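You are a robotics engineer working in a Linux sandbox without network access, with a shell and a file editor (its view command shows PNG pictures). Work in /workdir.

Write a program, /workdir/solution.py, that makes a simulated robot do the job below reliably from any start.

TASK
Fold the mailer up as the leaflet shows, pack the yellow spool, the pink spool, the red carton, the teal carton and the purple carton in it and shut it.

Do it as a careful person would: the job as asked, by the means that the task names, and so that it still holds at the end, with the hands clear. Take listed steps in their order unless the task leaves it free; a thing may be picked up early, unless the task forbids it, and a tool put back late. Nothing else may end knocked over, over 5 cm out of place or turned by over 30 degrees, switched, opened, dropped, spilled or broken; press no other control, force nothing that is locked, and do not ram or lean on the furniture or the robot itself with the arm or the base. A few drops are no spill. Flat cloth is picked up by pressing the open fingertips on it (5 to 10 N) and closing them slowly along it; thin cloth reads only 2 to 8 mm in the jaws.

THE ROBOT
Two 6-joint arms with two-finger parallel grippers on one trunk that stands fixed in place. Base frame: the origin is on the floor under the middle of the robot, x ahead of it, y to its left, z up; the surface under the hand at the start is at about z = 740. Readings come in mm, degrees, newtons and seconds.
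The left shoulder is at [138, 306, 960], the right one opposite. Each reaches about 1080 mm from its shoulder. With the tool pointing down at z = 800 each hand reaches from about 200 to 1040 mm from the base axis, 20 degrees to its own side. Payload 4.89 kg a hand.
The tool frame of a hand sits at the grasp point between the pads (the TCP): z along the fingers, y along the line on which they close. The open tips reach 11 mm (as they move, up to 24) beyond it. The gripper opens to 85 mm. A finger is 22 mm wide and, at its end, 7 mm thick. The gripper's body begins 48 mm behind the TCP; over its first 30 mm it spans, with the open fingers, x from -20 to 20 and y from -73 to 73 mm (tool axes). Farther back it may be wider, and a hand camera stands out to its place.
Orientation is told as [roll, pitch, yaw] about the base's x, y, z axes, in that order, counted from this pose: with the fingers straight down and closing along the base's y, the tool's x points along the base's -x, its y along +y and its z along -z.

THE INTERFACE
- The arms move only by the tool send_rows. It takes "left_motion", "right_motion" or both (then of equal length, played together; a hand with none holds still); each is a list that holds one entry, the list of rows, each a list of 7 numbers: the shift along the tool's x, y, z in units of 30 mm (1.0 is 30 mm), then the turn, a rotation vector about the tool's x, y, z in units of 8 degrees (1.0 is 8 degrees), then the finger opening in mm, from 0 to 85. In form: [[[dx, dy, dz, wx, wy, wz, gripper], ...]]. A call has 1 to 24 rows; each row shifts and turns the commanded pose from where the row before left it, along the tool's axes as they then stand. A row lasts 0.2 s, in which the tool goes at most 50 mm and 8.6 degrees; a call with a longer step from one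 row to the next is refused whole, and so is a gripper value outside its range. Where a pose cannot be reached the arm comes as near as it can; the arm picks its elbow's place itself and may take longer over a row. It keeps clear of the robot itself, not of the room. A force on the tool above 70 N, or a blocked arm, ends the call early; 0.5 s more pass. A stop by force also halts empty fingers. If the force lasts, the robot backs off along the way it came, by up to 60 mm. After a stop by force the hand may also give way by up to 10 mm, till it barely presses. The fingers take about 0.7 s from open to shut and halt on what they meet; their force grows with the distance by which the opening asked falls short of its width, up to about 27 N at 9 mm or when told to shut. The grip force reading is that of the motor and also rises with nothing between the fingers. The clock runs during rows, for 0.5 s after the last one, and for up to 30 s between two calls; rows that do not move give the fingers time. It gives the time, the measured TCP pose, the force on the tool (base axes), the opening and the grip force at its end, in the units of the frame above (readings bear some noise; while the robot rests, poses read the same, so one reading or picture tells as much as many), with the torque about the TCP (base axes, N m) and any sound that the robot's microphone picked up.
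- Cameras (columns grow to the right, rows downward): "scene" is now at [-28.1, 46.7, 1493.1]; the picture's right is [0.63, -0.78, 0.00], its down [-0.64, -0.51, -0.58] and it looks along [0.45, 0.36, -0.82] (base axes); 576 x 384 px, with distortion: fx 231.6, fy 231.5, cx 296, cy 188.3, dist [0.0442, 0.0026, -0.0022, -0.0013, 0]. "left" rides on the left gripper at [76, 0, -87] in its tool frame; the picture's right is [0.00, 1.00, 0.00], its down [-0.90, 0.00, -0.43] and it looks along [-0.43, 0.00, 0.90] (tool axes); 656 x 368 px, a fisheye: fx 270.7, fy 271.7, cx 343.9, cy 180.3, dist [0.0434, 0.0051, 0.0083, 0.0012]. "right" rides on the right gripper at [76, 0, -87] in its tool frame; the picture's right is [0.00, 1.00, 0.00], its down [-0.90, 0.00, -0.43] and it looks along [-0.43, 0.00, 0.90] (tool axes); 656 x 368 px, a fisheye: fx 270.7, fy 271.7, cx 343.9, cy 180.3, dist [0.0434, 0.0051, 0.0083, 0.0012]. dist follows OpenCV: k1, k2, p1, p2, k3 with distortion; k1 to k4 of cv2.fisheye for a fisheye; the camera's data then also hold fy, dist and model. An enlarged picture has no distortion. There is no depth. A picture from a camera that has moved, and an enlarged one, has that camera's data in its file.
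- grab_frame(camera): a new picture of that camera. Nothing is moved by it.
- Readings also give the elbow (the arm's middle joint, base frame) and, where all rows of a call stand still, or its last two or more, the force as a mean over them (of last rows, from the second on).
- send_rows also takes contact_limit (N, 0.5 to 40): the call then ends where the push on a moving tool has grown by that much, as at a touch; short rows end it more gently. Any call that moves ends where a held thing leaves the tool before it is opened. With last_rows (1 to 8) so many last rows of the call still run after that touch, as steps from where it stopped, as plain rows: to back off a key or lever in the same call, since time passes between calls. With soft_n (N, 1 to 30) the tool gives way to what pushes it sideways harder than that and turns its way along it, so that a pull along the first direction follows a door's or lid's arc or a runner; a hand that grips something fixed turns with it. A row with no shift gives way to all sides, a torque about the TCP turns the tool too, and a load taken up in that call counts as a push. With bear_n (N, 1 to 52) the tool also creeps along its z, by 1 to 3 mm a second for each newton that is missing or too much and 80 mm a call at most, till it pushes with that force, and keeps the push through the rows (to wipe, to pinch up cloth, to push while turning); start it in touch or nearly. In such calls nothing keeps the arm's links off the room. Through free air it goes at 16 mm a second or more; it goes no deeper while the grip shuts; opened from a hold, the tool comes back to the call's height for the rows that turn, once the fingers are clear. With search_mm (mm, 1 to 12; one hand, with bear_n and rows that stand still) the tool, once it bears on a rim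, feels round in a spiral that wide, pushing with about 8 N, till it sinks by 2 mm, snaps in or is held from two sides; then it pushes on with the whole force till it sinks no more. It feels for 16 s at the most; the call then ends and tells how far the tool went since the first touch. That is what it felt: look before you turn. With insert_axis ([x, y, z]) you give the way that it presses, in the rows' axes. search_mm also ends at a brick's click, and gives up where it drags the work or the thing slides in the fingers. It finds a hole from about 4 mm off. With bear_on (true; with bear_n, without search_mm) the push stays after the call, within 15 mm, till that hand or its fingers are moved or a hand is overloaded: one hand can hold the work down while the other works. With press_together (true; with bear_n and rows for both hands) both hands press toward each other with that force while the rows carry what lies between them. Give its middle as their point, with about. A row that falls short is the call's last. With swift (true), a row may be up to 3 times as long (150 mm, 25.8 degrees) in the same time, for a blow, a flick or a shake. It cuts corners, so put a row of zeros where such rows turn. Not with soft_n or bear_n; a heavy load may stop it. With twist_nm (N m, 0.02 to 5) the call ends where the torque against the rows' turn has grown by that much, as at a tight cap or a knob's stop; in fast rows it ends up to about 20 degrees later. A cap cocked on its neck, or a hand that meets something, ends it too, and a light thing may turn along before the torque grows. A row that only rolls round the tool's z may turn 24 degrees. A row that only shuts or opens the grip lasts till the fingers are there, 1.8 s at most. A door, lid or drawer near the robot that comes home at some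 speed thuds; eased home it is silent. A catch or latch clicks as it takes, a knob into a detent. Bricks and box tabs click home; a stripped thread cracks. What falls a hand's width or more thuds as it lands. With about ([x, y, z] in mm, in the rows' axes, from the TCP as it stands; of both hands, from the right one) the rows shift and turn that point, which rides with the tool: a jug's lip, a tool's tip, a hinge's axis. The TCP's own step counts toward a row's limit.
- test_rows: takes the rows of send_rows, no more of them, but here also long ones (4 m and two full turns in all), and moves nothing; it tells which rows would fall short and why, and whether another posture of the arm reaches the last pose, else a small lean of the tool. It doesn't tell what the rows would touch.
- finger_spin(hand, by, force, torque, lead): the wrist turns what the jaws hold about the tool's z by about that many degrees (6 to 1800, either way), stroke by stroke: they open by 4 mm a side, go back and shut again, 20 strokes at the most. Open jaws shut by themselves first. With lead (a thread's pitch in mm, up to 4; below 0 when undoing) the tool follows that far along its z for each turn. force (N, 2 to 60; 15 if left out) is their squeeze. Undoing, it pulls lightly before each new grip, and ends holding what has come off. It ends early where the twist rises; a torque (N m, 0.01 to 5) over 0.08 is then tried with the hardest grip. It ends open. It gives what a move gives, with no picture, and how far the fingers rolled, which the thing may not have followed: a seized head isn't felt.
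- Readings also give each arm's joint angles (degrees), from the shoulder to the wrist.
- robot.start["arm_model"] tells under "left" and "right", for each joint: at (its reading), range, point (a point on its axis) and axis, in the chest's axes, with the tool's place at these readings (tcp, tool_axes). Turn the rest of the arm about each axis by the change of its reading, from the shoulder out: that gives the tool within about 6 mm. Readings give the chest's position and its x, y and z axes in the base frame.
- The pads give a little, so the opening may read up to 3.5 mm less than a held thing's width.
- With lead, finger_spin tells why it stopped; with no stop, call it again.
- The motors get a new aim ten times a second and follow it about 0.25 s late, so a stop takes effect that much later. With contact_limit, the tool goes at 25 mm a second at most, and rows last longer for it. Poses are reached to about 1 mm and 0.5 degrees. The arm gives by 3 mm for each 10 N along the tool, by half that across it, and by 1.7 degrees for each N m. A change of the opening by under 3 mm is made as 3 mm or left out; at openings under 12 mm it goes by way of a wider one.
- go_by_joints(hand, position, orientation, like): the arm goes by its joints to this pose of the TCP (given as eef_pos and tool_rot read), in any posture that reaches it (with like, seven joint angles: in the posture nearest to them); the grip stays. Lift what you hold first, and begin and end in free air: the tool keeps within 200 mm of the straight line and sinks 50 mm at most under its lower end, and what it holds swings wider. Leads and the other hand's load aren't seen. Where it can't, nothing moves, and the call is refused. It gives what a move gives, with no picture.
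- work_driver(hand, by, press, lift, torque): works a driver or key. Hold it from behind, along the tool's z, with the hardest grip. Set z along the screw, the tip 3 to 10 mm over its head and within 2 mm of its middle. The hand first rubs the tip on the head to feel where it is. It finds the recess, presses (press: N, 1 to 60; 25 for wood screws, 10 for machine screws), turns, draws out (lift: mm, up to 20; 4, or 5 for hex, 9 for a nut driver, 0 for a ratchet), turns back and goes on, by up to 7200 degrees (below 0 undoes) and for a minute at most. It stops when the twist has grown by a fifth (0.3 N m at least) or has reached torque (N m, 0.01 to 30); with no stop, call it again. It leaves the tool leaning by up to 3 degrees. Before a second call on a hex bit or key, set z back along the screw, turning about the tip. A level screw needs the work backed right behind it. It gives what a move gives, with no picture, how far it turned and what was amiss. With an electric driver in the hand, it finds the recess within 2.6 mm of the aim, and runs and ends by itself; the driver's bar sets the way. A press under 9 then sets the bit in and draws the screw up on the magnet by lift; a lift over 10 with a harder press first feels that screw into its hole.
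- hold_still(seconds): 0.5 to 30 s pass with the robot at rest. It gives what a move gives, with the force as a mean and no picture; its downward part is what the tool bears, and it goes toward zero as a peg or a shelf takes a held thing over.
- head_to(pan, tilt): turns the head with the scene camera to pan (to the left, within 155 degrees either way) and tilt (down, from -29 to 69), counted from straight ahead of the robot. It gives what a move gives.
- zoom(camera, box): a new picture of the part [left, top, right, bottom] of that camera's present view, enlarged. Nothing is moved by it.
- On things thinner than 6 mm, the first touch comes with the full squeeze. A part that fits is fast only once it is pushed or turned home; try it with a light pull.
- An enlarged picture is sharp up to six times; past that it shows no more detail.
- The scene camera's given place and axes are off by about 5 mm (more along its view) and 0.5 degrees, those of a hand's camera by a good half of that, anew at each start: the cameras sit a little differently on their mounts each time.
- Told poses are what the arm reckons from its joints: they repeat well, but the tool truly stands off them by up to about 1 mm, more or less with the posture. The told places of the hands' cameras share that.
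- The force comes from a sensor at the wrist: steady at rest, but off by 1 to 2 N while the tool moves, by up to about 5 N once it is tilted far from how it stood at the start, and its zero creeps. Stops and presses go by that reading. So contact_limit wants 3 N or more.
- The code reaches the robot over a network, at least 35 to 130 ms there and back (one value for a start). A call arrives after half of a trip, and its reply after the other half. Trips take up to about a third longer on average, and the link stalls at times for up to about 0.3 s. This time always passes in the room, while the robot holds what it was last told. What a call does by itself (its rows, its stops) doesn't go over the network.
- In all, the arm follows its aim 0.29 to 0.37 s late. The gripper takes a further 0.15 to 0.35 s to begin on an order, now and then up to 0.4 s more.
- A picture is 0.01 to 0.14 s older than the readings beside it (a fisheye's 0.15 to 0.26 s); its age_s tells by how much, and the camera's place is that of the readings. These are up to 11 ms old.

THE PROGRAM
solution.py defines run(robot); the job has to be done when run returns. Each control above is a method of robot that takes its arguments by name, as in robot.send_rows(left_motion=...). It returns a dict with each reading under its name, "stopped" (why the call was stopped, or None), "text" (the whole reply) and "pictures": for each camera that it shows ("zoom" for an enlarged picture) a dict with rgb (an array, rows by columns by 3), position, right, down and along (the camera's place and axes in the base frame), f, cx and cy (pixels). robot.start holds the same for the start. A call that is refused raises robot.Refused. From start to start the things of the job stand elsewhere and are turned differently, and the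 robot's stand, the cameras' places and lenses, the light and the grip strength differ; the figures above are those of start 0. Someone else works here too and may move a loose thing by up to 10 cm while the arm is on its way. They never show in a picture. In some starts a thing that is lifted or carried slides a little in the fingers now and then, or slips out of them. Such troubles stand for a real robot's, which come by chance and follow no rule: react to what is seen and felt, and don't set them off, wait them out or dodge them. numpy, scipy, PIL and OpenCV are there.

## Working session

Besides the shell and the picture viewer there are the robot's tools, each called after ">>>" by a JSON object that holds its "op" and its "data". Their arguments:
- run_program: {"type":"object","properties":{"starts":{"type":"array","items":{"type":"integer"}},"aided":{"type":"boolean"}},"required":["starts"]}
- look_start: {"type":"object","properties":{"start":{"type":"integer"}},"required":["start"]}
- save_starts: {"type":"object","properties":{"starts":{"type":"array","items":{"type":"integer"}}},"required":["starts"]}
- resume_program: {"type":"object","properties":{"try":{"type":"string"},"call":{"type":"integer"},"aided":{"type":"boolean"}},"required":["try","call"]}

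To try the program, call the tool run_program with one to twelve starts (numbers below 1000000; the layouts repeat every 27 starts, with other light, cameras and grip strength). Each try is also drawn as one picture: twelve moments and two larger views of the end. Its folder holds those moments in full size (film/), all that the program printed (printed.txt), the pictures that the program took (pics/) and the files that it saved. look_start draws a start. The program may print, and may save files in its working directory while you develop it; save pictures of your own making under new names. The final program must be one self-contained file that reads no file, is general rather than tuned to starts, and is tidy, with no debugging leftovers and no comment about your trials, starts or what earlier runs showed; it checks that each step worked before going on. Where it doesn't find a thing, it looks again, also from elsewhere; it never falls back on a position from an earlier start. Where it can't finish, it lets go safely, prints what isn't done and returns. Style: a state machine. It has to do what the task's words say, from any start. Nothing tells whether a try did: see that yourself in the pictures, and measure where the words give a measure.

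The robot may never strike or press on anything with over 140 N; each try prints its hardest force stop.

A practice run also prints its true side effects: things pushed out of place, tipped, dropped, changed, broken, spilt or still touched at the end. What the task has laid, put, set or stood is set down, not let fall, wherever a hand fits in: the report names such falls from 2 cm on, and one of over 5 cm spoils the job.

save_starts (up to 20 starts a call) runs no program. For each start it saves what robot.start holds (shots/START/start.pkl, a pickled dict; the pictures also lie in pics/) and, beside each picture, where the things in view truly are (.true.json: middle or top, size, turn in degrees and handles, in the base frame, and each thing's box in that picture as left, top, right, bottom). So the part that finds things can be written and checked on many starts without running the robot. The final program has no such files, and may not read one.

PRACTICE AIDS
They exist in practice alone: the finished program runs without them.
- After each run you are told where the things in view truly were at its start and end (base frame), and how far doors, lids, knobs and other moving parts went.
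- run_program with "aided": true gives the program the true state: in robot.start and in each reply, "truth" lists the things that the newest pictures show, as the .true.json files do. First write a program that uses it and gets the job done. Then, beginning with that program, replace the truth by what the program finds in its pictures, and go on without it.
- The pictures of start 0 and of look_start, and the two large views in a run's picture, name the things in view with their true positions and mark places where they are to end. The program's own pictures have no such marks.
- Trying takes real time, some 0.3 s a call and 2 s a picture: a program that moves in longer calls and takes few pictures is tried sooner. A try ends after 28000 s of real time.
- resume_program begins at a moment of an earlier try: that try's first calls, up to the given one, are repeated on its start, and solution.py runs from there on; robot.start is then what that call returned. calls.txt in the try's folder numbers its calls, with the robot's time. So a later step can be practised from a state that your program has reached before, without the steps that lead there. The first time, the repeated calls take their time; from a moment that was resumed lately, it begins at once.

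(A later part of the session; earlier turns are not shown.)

```bash
cd /workdir && ls runs | tail -5 && ls runs/053_start12 && dev/lg 053 12 | tail -60
```

```text
052_start2
052_start23
052_start26
052_start8
053_start12
calls.txt
film
film.png
log.txt
pics
printed.txt
snaps.pkl
solution.py
 386 656.6 set_down:1680 l[-59.6 1.8 58.5] F[-0.2 0.1 0.3] w50.1 | bw=39 fw=89 iw=90 lbe=94 lfe=90 llw=92 ls=89 rbe=93 wt=89 
 387 659.8 set_down:1681 l[-59.3 2. 3.4] F[0.6 -0.7 3.6] w50.1 | bw=39 fw=89 iw=90 lbe=94 lfe=90 ls=89 rbe=93 rfe=90 wt=89 
 388 661.9 set_down:1687 l[-59. 2.2 2.7] F[0.8 -0.7 1.] w56.8 | bw=39 fw=89 iw=90 lbe=94 lfe=90 ls=89 rbe=93 rfe=90 wt=89 
 389 663.9 set_down:1689 l[-59.7 1.6 85.9] F[0.4 -0.5 -0.3] w56.8 | bw=39 fw=89 iw=90 lbe=94 lfe=90 llw=92 ls=89 rbe=93 wt=89 
 fit yellow spool left [535.8 152.9 0.] 0.86 [-1.2 -1.1]
 items yellow[535.8 152.9 0.]e[-1.2 -1.1] red[568.7 97.4 116.]e[2.7 -0.6] teal[532.4 80.8 116.]e[3.4 -1.2] purple[603.4 119. 116.]e[0.4 2.]
## pack_item call 390 t 663.9 cpu 3
## pick pink spool call 390 t 663.9 cpu 3
 391 668.7 pick:1634 l[-472.3 12. 79.7] F[1.2 -0.3 0.8] w71.6 | lbe=94 lfe=90 llw=92 ls=89 
 fit pink spool left [373. 528. 0.] 0.89 [2. -1.]
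 393 670.8 pick:1638 l[-470.3 14.1 24.3] F[0. -0.7 -0.2] w71.6 | lbe=94 lfe=90 llw=92 ls=89 
 fit pink spool left [373. 527. 0.] 0.86 [2. -2.]
 395 671.9 pick:1642 l[-469.5 14. 24.1] F[0.1 -0.4 0.] w71.6 | lbe=94 lfe=90 llw=92 ls=89 
 396 673.6 pick:1643 l[-468.9 13.8 0.2] F[-0.4 -0.1 -0.6] w71.6 | lbe=94 lfe=90 llw=92 ls=89 
 397 676.2 pick:1645 l[-468.8 13.7 0.3] F[-0. 0.4 2.6] w50.1 | lbe=94 lfe=90 llw=92 ls=89 
 398 677.1 pick:1648 l[-469. 13.2 11.8] F[0. 0.3 -1.5] w50.1 | lbe=94 lfe=90 llw=92 ls=89 
 items pink[373. 527. 0.]e[0. 1.]
 399 681.9 carry:1673 l[58.2 1.3 58.5] F[-0.8 0.3 -1.] w50.1 | bw=39 fw=89 iw=90 lbe=94 rbe=93 rfe=90 rlw=92 rs=89 wt=89 
 402 683.5 set_down:1680 l[58.8 1.4 58.4] F[-0.1 -0.2 0.3] w50.1 | bw=39 fw=89 iw=90 lbe=94 rbe=93 rfe=90 rlw=92 rs=89 wt=89 
 403 686.6 set_down:1681 l[59.2 1.7 3.4] F[0.2 -0.1 3.] w50.1 | bw=39 fw=89 iw=90 lbe=94 lfe=90 rbe=93 rfe=90 rs=89 wt=89 
 404 688.8 set_down:1687 l[59.3 1.8 2.6] F[0.6 -1.1 0.8] w56.8 | bw=39 fw=89 iw=90 lbe=94 lfe=90 rbe=93 rfe=90 rs=89 wt=89 
 405 690.7 set_down:1689 l[58.3 1.3 86.] F[0.2 -0.4 -0.5] w56.8 | bw=39 fw=89 iw=90 lbe=94 rbe=93 rfe=90 rlw=92 rs=89 wt=89 
 fit pink spool left [586.7 44.6 0.] 0.79 [-0.3 -1.4]
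 407 694.0 look_over:1586 l[2.4 2.8 178.6] F[1.2 -1.2 -1.] w0.0 | bw=39 fw=89 iw=90 lid=2 rbe=93 rfe=90 rlw=92 rs=89 wt=89 
 fit purple carton left [604.4 116. 116.] 0.33 [1.4 -1.]
 fit purple carton scene [604.4 117. 116.] 0.7 [1.4 0.]
 fit purple carton left [603.4 116. 116.] 0.34 [0.4 -1.]
 fit red carton left [563.7 96.4 104.] 0.76 [-2.3 -1.6]
 fit red carton scene [568.7 97.4 120.] 0.77 [2.7 -0.6]
 fit red carton left [563.7 96.4 104.] 0.77 [-2.3 -1.6]
 fit teal carton left [530.4 81.8 116.] 0.8 [1.4 -0.2]
 fit teal carton scene [535.4 84.8 108.] 0.31 [6.4 2.8]
 fit teal carton left [530.4 81.8 116.] 0.8 [1.4 -0.2]
 fit yellow spool left [537.8 152.9 0.] 0.79 [0.8 -1.1]
 fit yellow spool scene [538.8 153.9 0.] 0.85 [1.8 -0.1]
 fit yellow spool left [537.8 152.9 0.] 0.78 [0.8 -1.1]
 fit pink spool left [587.7 45.6 0.] 0.3 [0.7 -0.4]
 fit pink spool scene [589.7 46.6 0.] 0.78 [2.7 0.6]
 fit pink spool left [587.7 45.6 0.] 0.3 [0.7 -0.4]
 items yellow[535.8 152.9 0.]e[-1.2 -1.1] pink[586.7 44.6 0.]e[-0.3 -1.4] red[568.7 97.4 116.]e[2.7 -0.6] teal[532.4 80.8 116.]e[3.4 -1.2] purple[603.4 119. 116.]e[0.4 2.]
## shut_lid call 410 t 694.0 cpu 7
 411 702.6 approach:1495 l[20. 265.5 171.2] F[-0.7 -0.2 1.6] w0.0 r[94.1 -69.7 90.2] F[0.9 0.6 0.2] w0.0 | fw=89 iw=90 lid=2 lf=49 rbe=93 rfe=90 rlw=92 rs=89 wt=89 
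 415 704.6 hold_corner:1169 r[93.9 -68.7 62.8] F[0. 0. 0.7] w0.0 | fw=89 iw=90 lid=2 lf=49 rbe=93 rfe=90 rlw=92 rs=89 wt=89 
 416 706.1 hold_corner:1170 r[92.8 -68.5 53.1] F[-0.7 -2.7 8.9] w0.0 | fw=90 iw=90 lid=2 lf=49 rbe=93 rfe=90 rlw=92 rs=89 wt=89 
 417 707.5 close_lid:1338 l[19.8 260.1 56.8] F[0.3 1.2 0.9] w0.0 | fw=90 iw=90 lid=2 lf=49 rbe=93 rfe=90 rlw=92 rs=89 wt=89 
 418 713.0 close_lid:1339 l[19.9 42.2 88.8] F[1.1 2.7 2.9] w0.0 | bw=91 iw=90 lid=46 lf=49 rbe=93 rfe=90 rlw=92 rs=89 wt=89 
 419 714.4 close_lid:1339 l[20.1 34.6 77.8] F[-0.1 1.7 3.3] w0.0 | bw=91 iw=90 lid=59 lf=49 rbe=93 rfe=90 rlw=92 rs=89 wt=89 
 420 715.8 close_lid:1343 r[103. -73.6 61.4] F[-0.1 -0.9 0.1] w0.0 | bw=91 lbe=94 lid=60 lf=49 rbe=93 rfe=90 rlw=92 rs=89 wt=89 
 421 717.2 close_lid:1344 r[110.4 -125.3 80.4] F[-0.8 0.2 0.] w0.0 | bw=91 lbe=94 lid=60 lf=49 rbe=93 rfe=90 rlw=92 rs=89 wt=89 
 422 718.1 close_lid:1345 l[19.6 33.1 73.] F[1.1 1. 2.6] w0.0 | bw=91 lbe=94 lid=65 lf=49 rbe=93 rfe=90 rlw=92 rs=89 wt=89 
 423 720.3 close_lid:1346 r[19.6 -91.8 89.2] F[-0.4 -0.7 1.1] w0.0 | bw=91 fw=89 iw=90 lid=65 lf=49 rbe=93 rfe=90 rlw=92 wt=89 
 424 723.2 close_lid:1347 r[20. -63. 69.3] F[0.8 -4.9 0.5] w0.0 | bw=90 fw=89 iw=90 lid=65 lf=103 rbe=93 rfe=90 rlw=92 wt=89 
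 425 724.8 close_lid:1349 l[19.7 32.4 69.8] F[-0.6 3.8 7.4] w0.0 r[20. -64.2 59.7] F[1.4 -4.7 -0.4] w0.0 | bw=90 fw=89 iw=90 lid=69 lf=104 rbe=93 rfe=90 rlw=92 wt=89 
 426 726.1 close_lid:1349 l[19.9 31.6 66.6] F[-0.5 4.8 7.8] w0.0 r[19.8 -65.1 55.] F[1.2 -4.8 -0.8] w0.0 | bw=89 fw=89 iw=90 lid=73 lf=104 rbe=93 rfe=90 rlw=92 wt=89 
 427 727.7 close_lid:1349 l[19.7 29.3 60.9] F[0.5 2.7 4.6] w0.0 r[20.2 -74.2 56.] F[0.7 0. 0.8] w0.0 | bw=90 fw=89 iw=90 lid=80 lf=96 rbe=93 rfe=90 rlw=92 wt=89 
 428 728.8 close_lid:1353 r[30.6 -130.4 90.1] F[0.9 0. 1.] w0.0 | bw=89 fw=89 iw=90 lid=80 lf=95 rbe=93 rlw=92 rs=89 wt=89 
 429 730.4 close_lid:1354 l[19.6 28.5 53.] F[0.5 2.1 3.1] w0.0 | bw=89 fw=89 iw=90 lid=89 lf=91 rbe=93 rlw=92 rs=89 wt=89 
 430 731.7 rise:1129 l[19.6 29.4 121.3] F[-0.6 0.4 -0.9] w0.0 | bw=87 fw=89 iw=90 lid=90 lf=89 rbe=90 rfe=90 rlw=92 wt=89 
 438 743.4 park:1468 l[-431.4 -57.4 291.3] F[0.6 0.9 0.2] w0.0 r[251.9 -389. 290.3] F[-0.8 -0.7 1.] w0.0 | llw=92 ls=89 
 439 744.3 park:1468 l[-431.4 -57.4 291.3] F[0.3 0.7 0.2] w0.0 r[251.8 -388.9 290.3] F[-0.5 -0.6 1.] w0.0 | llw=92 ls=89 
```

View /workdir/runs/053_start12/film.png

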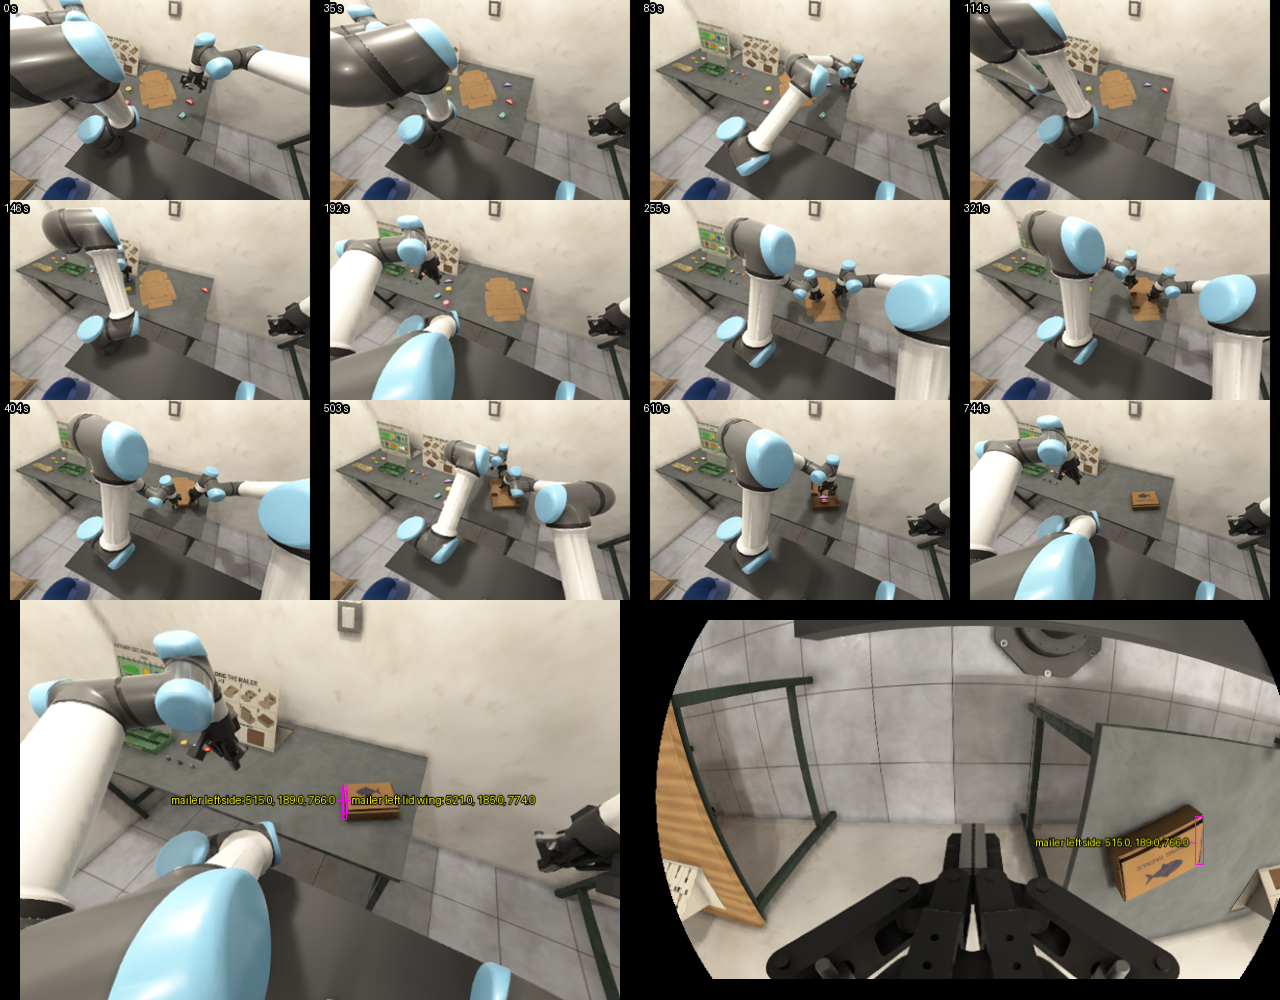

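```bash
cd /workdir && dev/build dev/log.py && wc -l solution.py src/* && cat src/i_job*
```

```text
2021 solution.py
18:18:19
  2021 solution.py
   179 src/a_base.py
    80 src/b_arm.py
    89 src/c_view.py
   113 src/d_fit.py
   219 src/e_find.py
   181 src/f_plan.py
   268 src/g_rig.py
   229 src/h_fold.py
   588 src/i_job.py
  3967 total


# ---------------------------------------------------------------- the job

SLOTS = {  # in the order of packing: the place in the box, the way the jaws close and the width between them
    "purple carton": ((0, 46), 90, 32),
    "red carton": ((0, 7), 0, 52),
    "teal carton": ((0, -33.5), 0, 52),
    "yellow spool": ((-59, 1), 90, 50),
    "pink spool": ((59, 1), 90, 50),
}
SIDE_OF = {1: "right", -1: "left"}
LOCKED = {"front wall": 90, "wall top": 92, "inner wall": 87, "left side": 90, "right side": 90,
          "left front ear": 90, "right front ear": 90}
ROLLED = [{"front wall": wall, "wall top": top, "inner wall": inner}
          for wall, top, inner in ((0, 5, 12), (25, 15, 30), (50, 25, 65), (50, 45, 70))]
SHUT = {"back wall": 89, "lid": 90, "flap": 88, "left back ear": 90, "right back ear": 90}


def moved(pose, before):
    return np.linalg.norm((pose - before) * (1, 1, 3))


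class State(enum.Enum):
    SURVEY = "find the mailer and the things"
    ARRANGE = "make room to work"
    SIDES = "fold up the sides"
    EARS = "fold in the ears"
    FRONT = "roll over the front wall and lock its tabs"
    WINGS = "crease the wings"
    FLAP = "crease the flap"
    BACK = "fold up the back wall"
    PACK = "pack the things"
    SHUT = "shut the lid"
    DONE = "done"


class Job:
    """The state machine. Each state's method does one piece of work, checks it and returns the next state."""

    def __init__(self, robot):
        self.rig = Rig(robot)
        self.pose, self.angles, self.items, self.packed = None, {}, {}, {}
        self.places, self.calibrated_at, self.slides, self.held = None, None, 0, None
        self.outcomes, self.strays, self.tries = [], set(), collections.Counter()
        self.handlers = {State.SURVEY: self.survey, State.ARRANGE: self.arrange, State.SIDES: self.fold_side,
                         State.EARS: self.fold_ears, State.FRONT: self.fold_front, State.WINGS: self.crease_wing,
                         State.FLAP: self.crease_flap, State.BACK: self.fold_back, State.PACK: self.pack_item,
                         State.SHUT: self.shut_lid}

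    def run(self, state=State.SURVEY):
        failures = collections.Counter()
        while state is not State.DONE:
            try:
                state = self.handlers[state]()
            except Failed as trouble:
                print(f"Trouble trying to {state.value}: {trouble}.")
                failures[state] += 1
                self.let_go()
                if failures[state] > 4:
                    print("Not done: " + ", ".join(left.value for left in self.remaining()) + ".")
                    break
                state = State.SURVEY if self.places is None else State.ARRANGE
        self.withdraw()

    # ---- what is known

    def unfolded(self, part, least):
        """The mirrors that bring a panel which is not yet folded to the right hand."""
        return [mirror for mirror, side in SIDE_OF.items() if self.angles.get(f"{side} {part}", 0) < least]

    def remaining(self):
        angle = self.angles.get
        pending = {State.SIDES: self.unfolded("side", 75),
                   State.EARS: self.unfolded("front ear", 70) + self.unfolded("back ear", 70),
                   State.FRONT: angle("front wall", 0) < 80,
                   State.WINGS: self.unfolded("wing", 80), State.FLAP: angle("flap", 0) < 35,
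                   State.BACK: angle("back wall", 0) < 25, State.PACK: len(self.packed) < len(SLOTS),
                   State.SHUT: angle("lid", 0) < 85}
        return [state for state, waiting in pending.items() if waiting]

    def next_state(self):
        return (self.remaining() + [State.DONE])[0]

    def parts_left(self):
        users = {"sides": {State.SIDES, State.EARS, State.WINGS}, "front": {State.FRONT},
                 "flap": {State.FLAP}, "back": {State.BACK}, "lid": {State.SHUT}}
        return [part for part, states in users.items() if states & set(self.remaining())]

    def loose_items(self):
        return {name: pose for name, pose in self.items.items() if name not in self.packed}

    def things(self, without=None):
        """Points on the mailer and on the things that lie about."""
        points = [Frame(self.pose).point(card_points(self.angles))]
        for name, pose in self.items.items():
            if name != without:
                points += [(*pose[:2], BENCH_Z + ITEM_HEIGHT) + item_outline(name, pose[2]) * size for size in (1, 0.5)]
        return cKDTree(np.concatenate(points))

    # ---- getting about

    def travel(self, **goals):
        self.rig.travel(goals, self.things())

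    def park(self, *hands):
        away = {hand: self.rig.parked[hand] for hand in hands
                if np.linalg.norm(self.rig.aim[hand].tip - self.rig.parked[hand].tip) > 10}
        if away:
            self.travel(**away)

    def let_go(self):
        """Puts back a thing that is held, opens the fingers and takes both hands up and off the work."""
        if self.held:
            self.put_back()
        for hand in HANDS:
            width = self.rig.width(hand)
            aim = self.rig.aim[hand] = self.rig.measured(hand, min(width + 22, 85) if width > 1 else 0)
            rise = max(BENCH_Z + HOVER + 20 - aim.tip[2], 10)
            with contextlib.suppress(Failed):
                self.rig.play({hand: [aim] * 6 + [aim._replace(tip=aim.tip + Z * rise)]}, step=20, insist=2)

    def withdraw(self):
        if self.rig.parked:
            with contextlib.suppress(Failed):
                self.park(*HANDS)

    def hands(self, mirror):
        frame = Frame(self.pose, mirror)
        return Hand(self.rig, frame.left, frame), Hand(self.rig, frame.right, frame)

    def approach(self, mirror, left, right):
        """Brings both hands to stops over the mailer, makes sure where it lies and returns them."""
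        for _ in range(3):
            before = self.pose
            hands = self.hands(mirror)
            self.travel(**{hand.name: hand.way((*stop, 0)[:3])[hand.name][0] for hand, stop in zip(hands, (left, right))})
            self.locate()
            if moved(self.pose, before) < 12:
                return self.hands(mirror)
            if work_ease(self.rig.room, self.pose[None], self.parts_left())[0] < 2:
                break
        raise Failed("the mailer has been moved")

    def take_hold(self, mirror, spot, axes, force, against, ready):
        """The left hand holds the card down at a spot while the right one gets ready. Returns both."""
        holder, _ = self.approach(mirror, (vec(*spot, HOVER), axes), ready)
        hold(holder, spot, axes, force, against)
        before = self.pose
        self.locate()
        if moved(self.pose, before) > 8:
            raise Failed("the mailer has been moved")
        return self.hands(mirror)

    # ---- looking

    def mailer_views(self):
        middle = Frame(self.pose).point(MIDDLE)
        near = [hand for hand in HANDS if np.linalg.norm(self.rig.aim[hand].tip - middle) < 400]
        return [self.rig.zoom(np.concatenate(outlines(self.pose, self.angles)))] + [self.rig.look(hand) for hand in near]

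    def locate(self):
        """Finds the mailer's pose anew. Returns the pictures."""
        for attempt in range(3):
            views = self.mailer_views()
            pose, _, share = fit_mailer(views, self.pose, self.angles, loose=list(self.angles),
                                        reaches=(12, 6) if self.calibrated_at is None else (10, 4, 2))
            if share > 0.55:
                self.pose = pose
                return views
            if attempt:
                self.park(*HANDS)
            guess, share = search_mailer(self.rig.look("scene"), self.angles, self.pose, self.pose[2] + np.arange(-45, 46, 5))
            if share > 0.35:
                self.pose = guess
        raise Failed("the mailer is not to be seen")

    def expect(self, *outcomes):
        """Names the ways in which the creases may stand after the next piece of work, the wanted one first."""
        self.outcomes = [{**self.angles, **outcome} for outcome in outcomes]

    def reconsider(self):
        """Finds the mailer's pose, and which of the expected shapes it has."""
        if self.outcomes:
            views = self.mailer_views()
            self.angles = likeliest(views, self.pose, self.outcomes)
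        views = self.locate()
        if self.outcomes:
            self.angles, self.outcomes = likeliest(views, self.pose, self.outcomes), []

    def confirm(self):
        """Checks in pictures that the creases stand as wanted."""
        wanted = self.outcomes[0]
        self.reconsider()
        if self.angles is not wanted:
            raise Failed("the card has sprung back")

    def calibrate(self):
        """Learns how the cameras sit on their mounts from pictures of the flat blank. Returns the pictures."""
        for _ in range(3):
            self.park(*HANDS)
            self.locate()
            before, views = self.pose, []
            for hand in HANDS:
                for pose in self.rig.viewpoints(hand, Frame(self.pose).point(MIDDLE), 2):
                    self.travel(**{hand: pose})
                    views.append(self.rig.look(hand))
                self.park(hand)
            views += self.locate()[:1]
            if np.linalg.norm(self.pose - before) < 4:
                self.pose, _, share = fit_mailer(views, self.pose, {}, cameras=list(self.rig.errors), reaches=(20, 10, 4, 2))
                if share > 0.6:
                    self.calibrated_at = self.pose
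                    return views
        raise Failed("the pictures of the blank do not agree")

    def spot_item(self, name, views):
        """The pose of a thing in the picture that shows it best, or None."""
        allowed = (self.rig.room.inset(MAP) > -10) & (np.linalg.norm(MAP - Frame(self.pose).point(MIDDLE), axis=-1) < 640)
        pose, score = max((find_item(view, name, allowed) for view in views), key=lambda fit: fit[1])
        return pose if score > 0.54 else None

    def look_over(self, target):
        """Pictures of a place from the nearer hand."""
        hand, views = min(HANDS, key=lambda hand: np.linalg.norm(shoulder(hand) - target)), []
        for viewpoint in self.rig.viewpoints(hand, target, 1):
            self.park(OTHER[hand])
            self.travel(**{hand: viewpoint})
            views.append(self.rig.look(hand))
        self.learn(views)
        return views

    def learn(self, views):
        self.rig.room.learn(views, outlines(self.pose, self.angles) + [footprint(*item) for item in self.items.items()])

    def search_item(self, name):
        """Looks for a thing again, first from where the hands are, then from over the bench."""
        pose = self.spot_item(name, [self.rig.look(camera) for camera in self.rig.errors])
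        room = self.rig.room
        middle = room.bench.local(Frame(self.pose).point(MIDDLE))
        targets = [room.bench.point((middle[0] + x, y, 0)) for x, y in ((0, 250), (-300, 180), (280, 180), (-300, 400), (280, 400))]
        if name in self.items:
            targets.insert(0, vec(*self.items[name][:2], BENCH_Z))
        for target in targets:
            if pose is None:
                pose = self.spot_item(name, self.look_over(target) + [self.rig.look("scene")])
        if pose is None:
            raise Failed(f"the {name} is not to be seen")
        self.items[name] = pose

    # ---- handling the things

    def best_grip(self, name, hands, widths, leans=(0,)):
        """The easiest way to grip a thing: its ease, the hand, the pose with open jaws and the width between them."""
        pose, things, options = self.items[name], self.things(without=name), []
        for hand, width, lean, turn in itertools.product(hands, widths, leans, range(0, 360, 15)):
            if "carton" in name and (turn + 90 * (width == ITEMS[name][0])) % 180:
                continue
            axes, opening = tool(pose[2] + turn, lean, pose[2] + turn), min(width + 22, 85)
            tip = (vec(*pose[:2], BENCH_Z + THICK * self.in_box(pose, 20) + 8)
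                   + axes[:, 2] * (TIP[2] - tip_depth(width) + 6 - 0.1 * abs(lean)))
            ease, balls = self.rig.ease_alone(hand, tip + np.outer((8, 45, HOVER), Z), np.tile(axes, (3, 1, 1)), opening)
            near = balls[:, :HAND_BALLS + 5]
            gap = (things.query(near[..., :3])[0] - near[..., 3]).min() + 10
            detour = abs(solve_arm(hand, tip, axes)[0][5]) / 60 + np.linalg.norm(tip - shoulder(hand)) / 200 + abs(lean) / 3
            options.append((min(ease.min(), gap, 25) - detour + 5, hand, Pose(tip, axes, opening), width))
        return max(options, key=lambda option: option[0])

    def pick(self, name, hands, widths, leans=(0,)):
        """Grips a thing and lifts it a little. Returns the hand and its pose at the grip."""
        for _ in range(5):
            ease, hand, grip, width = self.best_grip(name, hands, widths, leans)
            if ease < -6:
                raise Failed(f"the hands have no room at the {name}")
            self.park(OTHER[hand])
            self.travel(**{hand: grip._replace(tip=grip.tip + Z * HOVER)})
            grip = self.centred(name, hand, grip, 20)
            if grip is None:
                continue
            self.rig.play({hand: [grip._replace(tip=grip.tip + Z * rise) for rise in (50, 24)]}, step=25, pause=2)
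            grip = self.centred(name, hand, grip, 8)
            if grip is None:
                continue
            self.rig.play({hand: [grip._replace(tip=grip.tip + Z * 24)]})
            if self.rig.play({hand: [grip]}, step=5, contact_limit=8) and self.rig.aim[hand].tip[2] > grip.tip[2] + 4:
                continue
            self.rig.play({hand: [grip._replace(opening=width - 5)]}, pause=5)
            if width - 4.2 < self.rig.width(hand) < width + 3:
                self.held = name, hand, grip._replace(opening=width)
                self.rig.play({hand: [Pose(grip.tip + Z * 12, grip.axes, width - 5)]}, step=12)
                return self.held[1:]
            self.rig.play({hand: [grip]}, pause=4)
        raise Failed(f"the {name} cannot be gripped")

    def centred(self, name, hand, grip, tolerance):
        """The grip, corrected by a picture from the hand; None if the thing lies elsewhere."""
        known = self.items[name]
        pose, score = fit_item(self.rig.look(hand), name, known, THICK * self.in_box(known, 20))
        if score < 0.4:
            self.travel(**{hand: grip._replace(tip=grip.tip + Z * (HOVER + 50))})
            self.search_item(name)
            return None
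        shift, turn = vec(*(pose - known)[:2], 0), wrap(2 * (pose[2] - known[2])) / 2 * ("carton" in name)
        self.items[name] = pose
        if max(np.linalg.norm(shift), abs(turn)) < tolerance:
            return Pose(grip.tip + shift, spin(Z, turn) @ grip.axes, grip.opening)

    def holding(self):
        _, hand, grip = self.held
        return self.rig.width(hand) > grip.opening - 4.2

    def carry(self, name, hand, place, height):
        """Brings the held thing to a height over a place, keeping it as low as the way allows."""
        goal = Pose(place.tip + Z * height, place.axes, self.rig.aim[hand].opening)
        self.rig.travel({hand: goal}, self.things(without=name), loaded=True)
        if not self.holding():
            raise Failed(f"the {name} has slipped out")

    def set_down(self, name, hand, place, yaw):
        """Lowers the held thing till it stands, opens and rises."""
        squeeze = self.rig.aim[hand].opening
        self.rig.play({hand: [Pose(vec(*place.tip[:2], self.rig.aim[hand].tip[2]), place.axes, squeeze)]}, step=15)
        self.rig.play({hand: [Pose(place.tip - Z * 0.5, place.axes, squeeze)]}, step=5, contact_limit=6)
        if not self.holding():
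            raise Failed(f"the {name} has slipped out")
        if self.rig.aim[hand].tip[2] > place.tip[2] + 12:
            raise Failed(f"something is in the way of the {name}")
        there = self.rig.aim[hand]._replace(opening=squeeze + 12)
        self.rig.play({hand: [there]}, pause=4, insist=1)
        self.held, self.items[name] = None, vec(*(place.tip - place.axes[:, 2] * 4)[:2], yaw)
        self.rig.play({hand: [there._replace(tip=vec(*there.tip[:2], BENCH_Z + HOVER + 5))]}, step=25, pause=2)

    def put_back(self):
        """Returns a thing that is still held to where it lay, or notes where it was lost."""
        name, hand, grip = self.held
        with contextlib.suppress(Failed):
            if self.holding():
                self.carry(name, hand, grip, 12)
                self.set_down(name, hand, grip, self.items[name][2])
        if self.held:
            here = self.rig.aim[hand]
            if self.holding():
                with contextlib.suppress(Failed):
                    self.rig.play({hand: [here._replace(tip=vec(*here.tip[:2], grip.tip[2]))]}, step=5, contact_limit=6)
            self.held, self.strays = None, self.strays | {name}
            self.items[name] = vec(*here.tip[:2], self.items[name][2])

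    def in_box(self, pose, slack=0):
        x, y, _ = Frame(self.pose).local((*pose[:2], 0))
        return abs(x) < 70 + slack and -42 - slack < y < 52 + slack

    def free_place(self, name, hand, grip, route):
        """The nearest free place off the blank's route where an upright hand can reach a thing.

        Returns the cost of going there, the hand's pose and the thing's new turn.
        """
        room, known = self.rig.room, self.items[name]
        spots = MAP[::4, ::4][(room.inset(MAP[::4, ::4]) > 50) & (room.low[::4, ::4] > 70)]
        others = np.array([pose[:2] for other, pose in self.items.items() if other != name])
        space = np.minimum(item_room(route, spots) - ITEMS[name][0] / 2 - 25, cKDTree(others).query(spots[:, :2])[0] - 100)
        middle, options = vec(*known[:2], BENCH_Z), []
        for turn in range(-90, 91, 45):
            axes = spin(Z, turn) @ grip.axes
            ease = np.min([self.rig.ease_alone(hand, spots + Z * rise, np.tile(held, (len(spots), 1, 1)), 85)[0]
                           for rise, held in ((10, axes), (HOVER, axes), (HOVER, tool(azimuth(axes[:, 0]))))], 0)
            cost = (np.linalg.norm(spots - middle, axis=1) / 25 + abs(turn) / 30 + np.maximum(25 - ease, 0)
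                    + np.maximum(-space, 0) + 5 * np.maximum(-np.minimum(space + 12, ease), 0))
            spot = spots[cost.argmin()]
            options.append((cost.min(), Pose(spot + spin(Z, turn) @ (grip.tip - middle), axes, grip.opening), known[2] + turn))
        return min(options, key=lambda option: option[0])

    def put_aside(self, name, route):
        """Moves a thing to a free place, with the hand that does it more easily."""
        length, width, _ = ITEMS[name]
        widths, leans = [size for size in {length, width} if size < 60], (0, -20, 20)

        def cost(hand):
            ease, _, grip, _ = self.best_grip(name, [hand], widths, leans)
            return self.free_place(name, hand, grip, route)[0] - ease + 20 * max(-ease, 0)

        hand, grip = self.pick(name, [min(HANDS, key=cost)], widths, leans)
        _, place, yaw = self.free_place(name, hand, grip, route)
        self.carry(name, hand, place, 12)
        self.set_down(name, hand, place, yaw)

    def slide(self, route):
        """Presses fingertips on the card and slides it along the first part of a route."""
        def lies_flat(name):
            return name is None or (not self.angles.get(name) and lies_flat(PANELS[name][0]))

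        part, fingers = plan_push(self.rig.room, route, [name for name in PUSH_SPOTS if lies_flat(name)])
        self.park(*(set(HANDS) - set(fingers)))

        def poses(pose, height):
            return {hand: Pose(Frame(pose).point(spot + Z * height), Frame(pose).tool(axes), 0)
                    for hand, (spot, axes) in fingers.items()}

        self.travel(**poses(self.pose, HOVER))
        self.locate()
        if moved(self.pose, part[0]) > 12:
            return
        self.rig.play({hand: [pose] for hand, pose in poses(self.pose, 12).items()}, pause=2)
        self.locate()
        if moved(self.pose, part[0]) > 15:
            return
        self.rig.play({hand: [pose] for hand, pose in poses(self.pose, -0.5).items()}, step=2.5, pause=1, insist=1)
        track = [poses(pose + (self.pose - part[0]), -0.5) for pose in part]
        self.rig.play({hand: [stop[hand] for stop in track] for hand in fingers}, step=14, pause=1, insist=3)
        self.pose = part[-1]
        self.rig.play({hand: [poses(self.pose, rise)[hand] for rise in (10, HOVER + 30)] for hand in fingers}, pause=2)
        self.locate()

    # ---- the states

    def survey(self):
        rig = self.rig
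        views = [rig.look(camera) for camera in rig.errors]
        pan, tilt = rig.readings["head pan, tilt"]
        for turn in (-35, 35, 0):
            self.pose, share = search_mailer(views[0], {}, (600, 0), range(-180, 180, 5))
            if share > 0.45:
                break
            views[0] = rig.turn_head(pan + turn, tilt)
        else:
            raise Failed("the blank is not to be seen")
        rig.room = Room(*find_bench(views[0], self.pose))
        self.items = {}
        self.learn([rig.balanced(view) for view in views])
        rig.find_parking(self.pose)
        fresh = self.calibrate() + [rig.look(camera) for camera in rig.errors]
        rig.room = Room(*find_bench(views[0], self.pose))
        self.learn(views + fresh)
        self.items = {name: pose for name in ITEMS if (pose := self.spot_item(name, fresh)) is not None}
        for name in ITEMS:
            if name not in self.items:
                self.search_item(name)
            self.learn([])
            if on_map(rig.room.tall, self.items[name]) < 170:
                self.look_over(vec(*self.items[name][:2], BENCH_Z))
        self.places = work_places(rig.room)
        return State.ARRANGE

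    def arrange(self):
        self.reconsider()
        while self.strays:
            self.search_item(self.strays.pop())
        route = plan_slide(self.rig.room, self.places, self.pose, self.loose_items(), self.parts_left())
        blocking = in_the_way(route, self.loose_items())
        self.slides += 1
        if self.slides > 25:
            raise Failed("there is no place with room to work")
        if blocking:
            self.put_aside(blocking[0], route)
        elif len(route) > 1:
            self.slide(route)
        else:
            self.rig.find_parking(self.pose)
            if not self.angles and np.linalg.norm((self.pose - self.calibrated_at)[:2]) > 40:
                self.calibrate()
            return self.next_state()
        return State.ARRANGE

    def raise_panel(self, mirror, name, outcomes, holding, crease, out, length, top):
        """One hand holds the card down while the other lifts a panel by its edge and folds it over."""
        axes = UPRIGHT if out[0] else SIDEWAYS
        holder, worker = self.take_hold(mirror, *holding, 35, out, (crease + out * (length + 15) + Z * HOVER, axes))
        self.expect(*outcomes)
        if self.angles.get(name, 0) < 15:
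            lift_edge(worker, crease, out, length, axes, force=10 if out[0] else 12, top=42)
        fold_panel(worker, crease, out, length, axes, top, seconds=4 if top > 90 else 1)
        holder.rise(HOVER + 20)
        self.confirm()
        return self.next_state()

    def fold_side(self):
        mirror = self.unfolded("side", 75)[0]
        side, front, back = (f"{SIDE_OF[mirror]} {part}" for part in ("side", "front ear", "back ear"))
        outcomes = [{side: angle, front: ear, back: ear} for angle, ear in ((90, -35), (0, 0), (25, 0), (50, 0))]
        return self.raise_panel(mirror, side, outcomes, ((-45, 0), HOLD_BESIDE), X * SIDE_X, X, SIDE_LEN, 165)

    def fold_ears(self):
        mirror = min(self.unfolded("front ear", 70) + self.unfolded("back ear", 70))
        side, front, back = (f"{SIDE_OF[mirror]} {part}" for part in ("side", "front ear", "back ear"))
        holder, worker = self.take_hold(mirror, (-45, 0), HOLD_BESIDE, 22, 0, (vec(145, -95, HOVER), UPRIGHT))
        self.expect(*({side: 85, front: a, back: b} for a in (82, 10, -35) for b in (94, 10, -35)))
        for ear, end, top in ((front, -1, 150), (back, 1, 170)):
            if self.angles[ear] < 70:
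                fold_ear(worker, end, -62, top)
        holder.rise(HOVER + 20)
        self.confirm()
        return self.next_state()

    def fold_front(self):
        holder, worker = self.take_hold(better_mirror(self.rig.room, self.pose, "front"), (10, 20), HOLD_BEHIND, 38, -Y,
                                        (vec(25, -186, HOVER), SIDEWAYS))
        self.expect(LOCKED, *ROLLED)
        wall = self.angles.get("front wall", 0)
        if wall < 10:
            lift_edge(worker, vec(25, -125, 0), -Y, 47, SIDEWAYS, force=14, top=58)
        if wall < 35:
            roll_front(worker)
        else:
            stand_front(worker)
        self.rig.heard = ""
        pinch_front(holder, worker)
        press_tabs(worker, holder)
        self.confirm()
        return self.next_state()

    def crease_wing(self):
        mirror = self.unfolded("wing", 80)[0]
        wing = f"{SIDE_OF[mirror]} wing"
        return self.raise_panel(mirror, wing, [{wing: angle} for angle in (92, 0, 25, 50)], ((-40, 200), HOLD_BESIDE),
                                vec(WING_X, 200, 0), X, WING_LEN, 165)

    def crease_flap(self):
        mirror = better_mirror(self.rig.room, self.pose, "flap")
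        return self.raise_panel(mirror, "flap", [{"flap": angle} for angle in (48, 0, 18)], ((0, 160), HOLD_BEFORE),
                                Y * FLAP_Y, Y, FLAP_LEN, 88)

    def fold_back(self):
        holder, worker = self.approach(better_mirror(self.rig.room, self.pose, "back"),
                                       (vec(-94, -70, HOVER + 10), HOLD_CORNER), (vec(40, FLAP_Y, HOVER), SIDEWAYS, 72))
        hold_corner(holder)
        self.expect(*({"back wall": wall, "lid": lid} for wall, lid in ((39, 2), (0, 0), (12, 2), (0, 35))))
        swing_back_wall(worker)
        holder.rise(HOVER + 20)
        self.confirm()
        return self.next_state()

    def pack_item(self):
        name = next(name for name in SLOTS if name not in self.packed)
        (x, y), closing, width = SLOTS[name]
        if "carton" in name and self.packed:
            y += np.clip(self.packed[list(self.packed)[-1]][1], -4, 0)
        if self.best_grip(name, HANDS, [width])[0] < 0:
            self.put_aside(name, self.pose[None])
        hand, _ = self.pick(name, HANDS, [width])

        def place(camera):
            frame = Frame(self.pose)
            return Pose(frame.point((x, y, THICK + 2 + tip_depth(width) - TIP[2])), frame.tool(tool(camera)), width)

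        def merit(camera):
            tip, axes, _ = place(camera)
            wrists = [solve_arm(hand, *pose[:2])[0][5] for pose in (place(camera), self.rig.aim[hand])]
            return (min(self.rig.ease_alone(hand, tip + Z * 30, axes, width)[0], 15)
                    - abs(wrists[0] - wrists[1]) / 60 - 5 * (wrap(camera) == 90))

        camera = max((closing - 90, closing + 90), key=merit)
        for _ in range(3):
            before = self.pose
            self.carry(name, hand, place(camera), 56)
            self.locate()
            if moved(self.pose, before) < 12:
                break
        self.set_down(name, hand, place(camera), self.pose[2])
        self.items[name], score = fit_item(self.rig.look(hand), name, self.items[name], THICK)
        error = Frame(self.pose).local((*self.items[name][:2], 0))[:2] - SLOTS[name][0]
        self.tries[name] += 1
        if score < 0.35 or (abs(error - (0, y - SLOTS[name][0][1])) > vec(5, 3) + 2 * self.tries[name]).any():
            raise Failed(f"the {name} is not in its place")
        self.packed[name] = error
        if len(self.packed) == len(SLOTS):
            self.check_contents()
        return self.next_state()

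    def check_contents(self):
        """Looks into the box from above; whatever is not there has to be packed anew."""
        views = self.look_over(Frame(self.pose).origin) + self.locate()
        for name in SLOTS:
            fits = [fit_item(view, name, self.items[name], THICK) for view in views]
            if not any(score > 0.3 and self.in_box(pose) for pose, score in fits):
                del self.packed[name]
                raise Failed(f"the {name} is not in the box")

    def shut_lid(self):
        tucker, pusher = self.approach(better_mirror(self.rig.room, self.pose, "lid"),
                                       (vec(-94, -70, HOVER + 10), HOLD_CORNER), (vec(-20, 265, 170), BACKWARD))
        self.expect(SHUT, {}, *({"back wall": wall, "lid": lid, "flap": 55} for wall, lid in ((85, 70), (65, 55), (50, 35))))
        close_lid(tucker, pusher)
        self.rig.wait(4)
        self.confirm()
        return self.next_state()


def run(robot):
    Job(robot).run()
```

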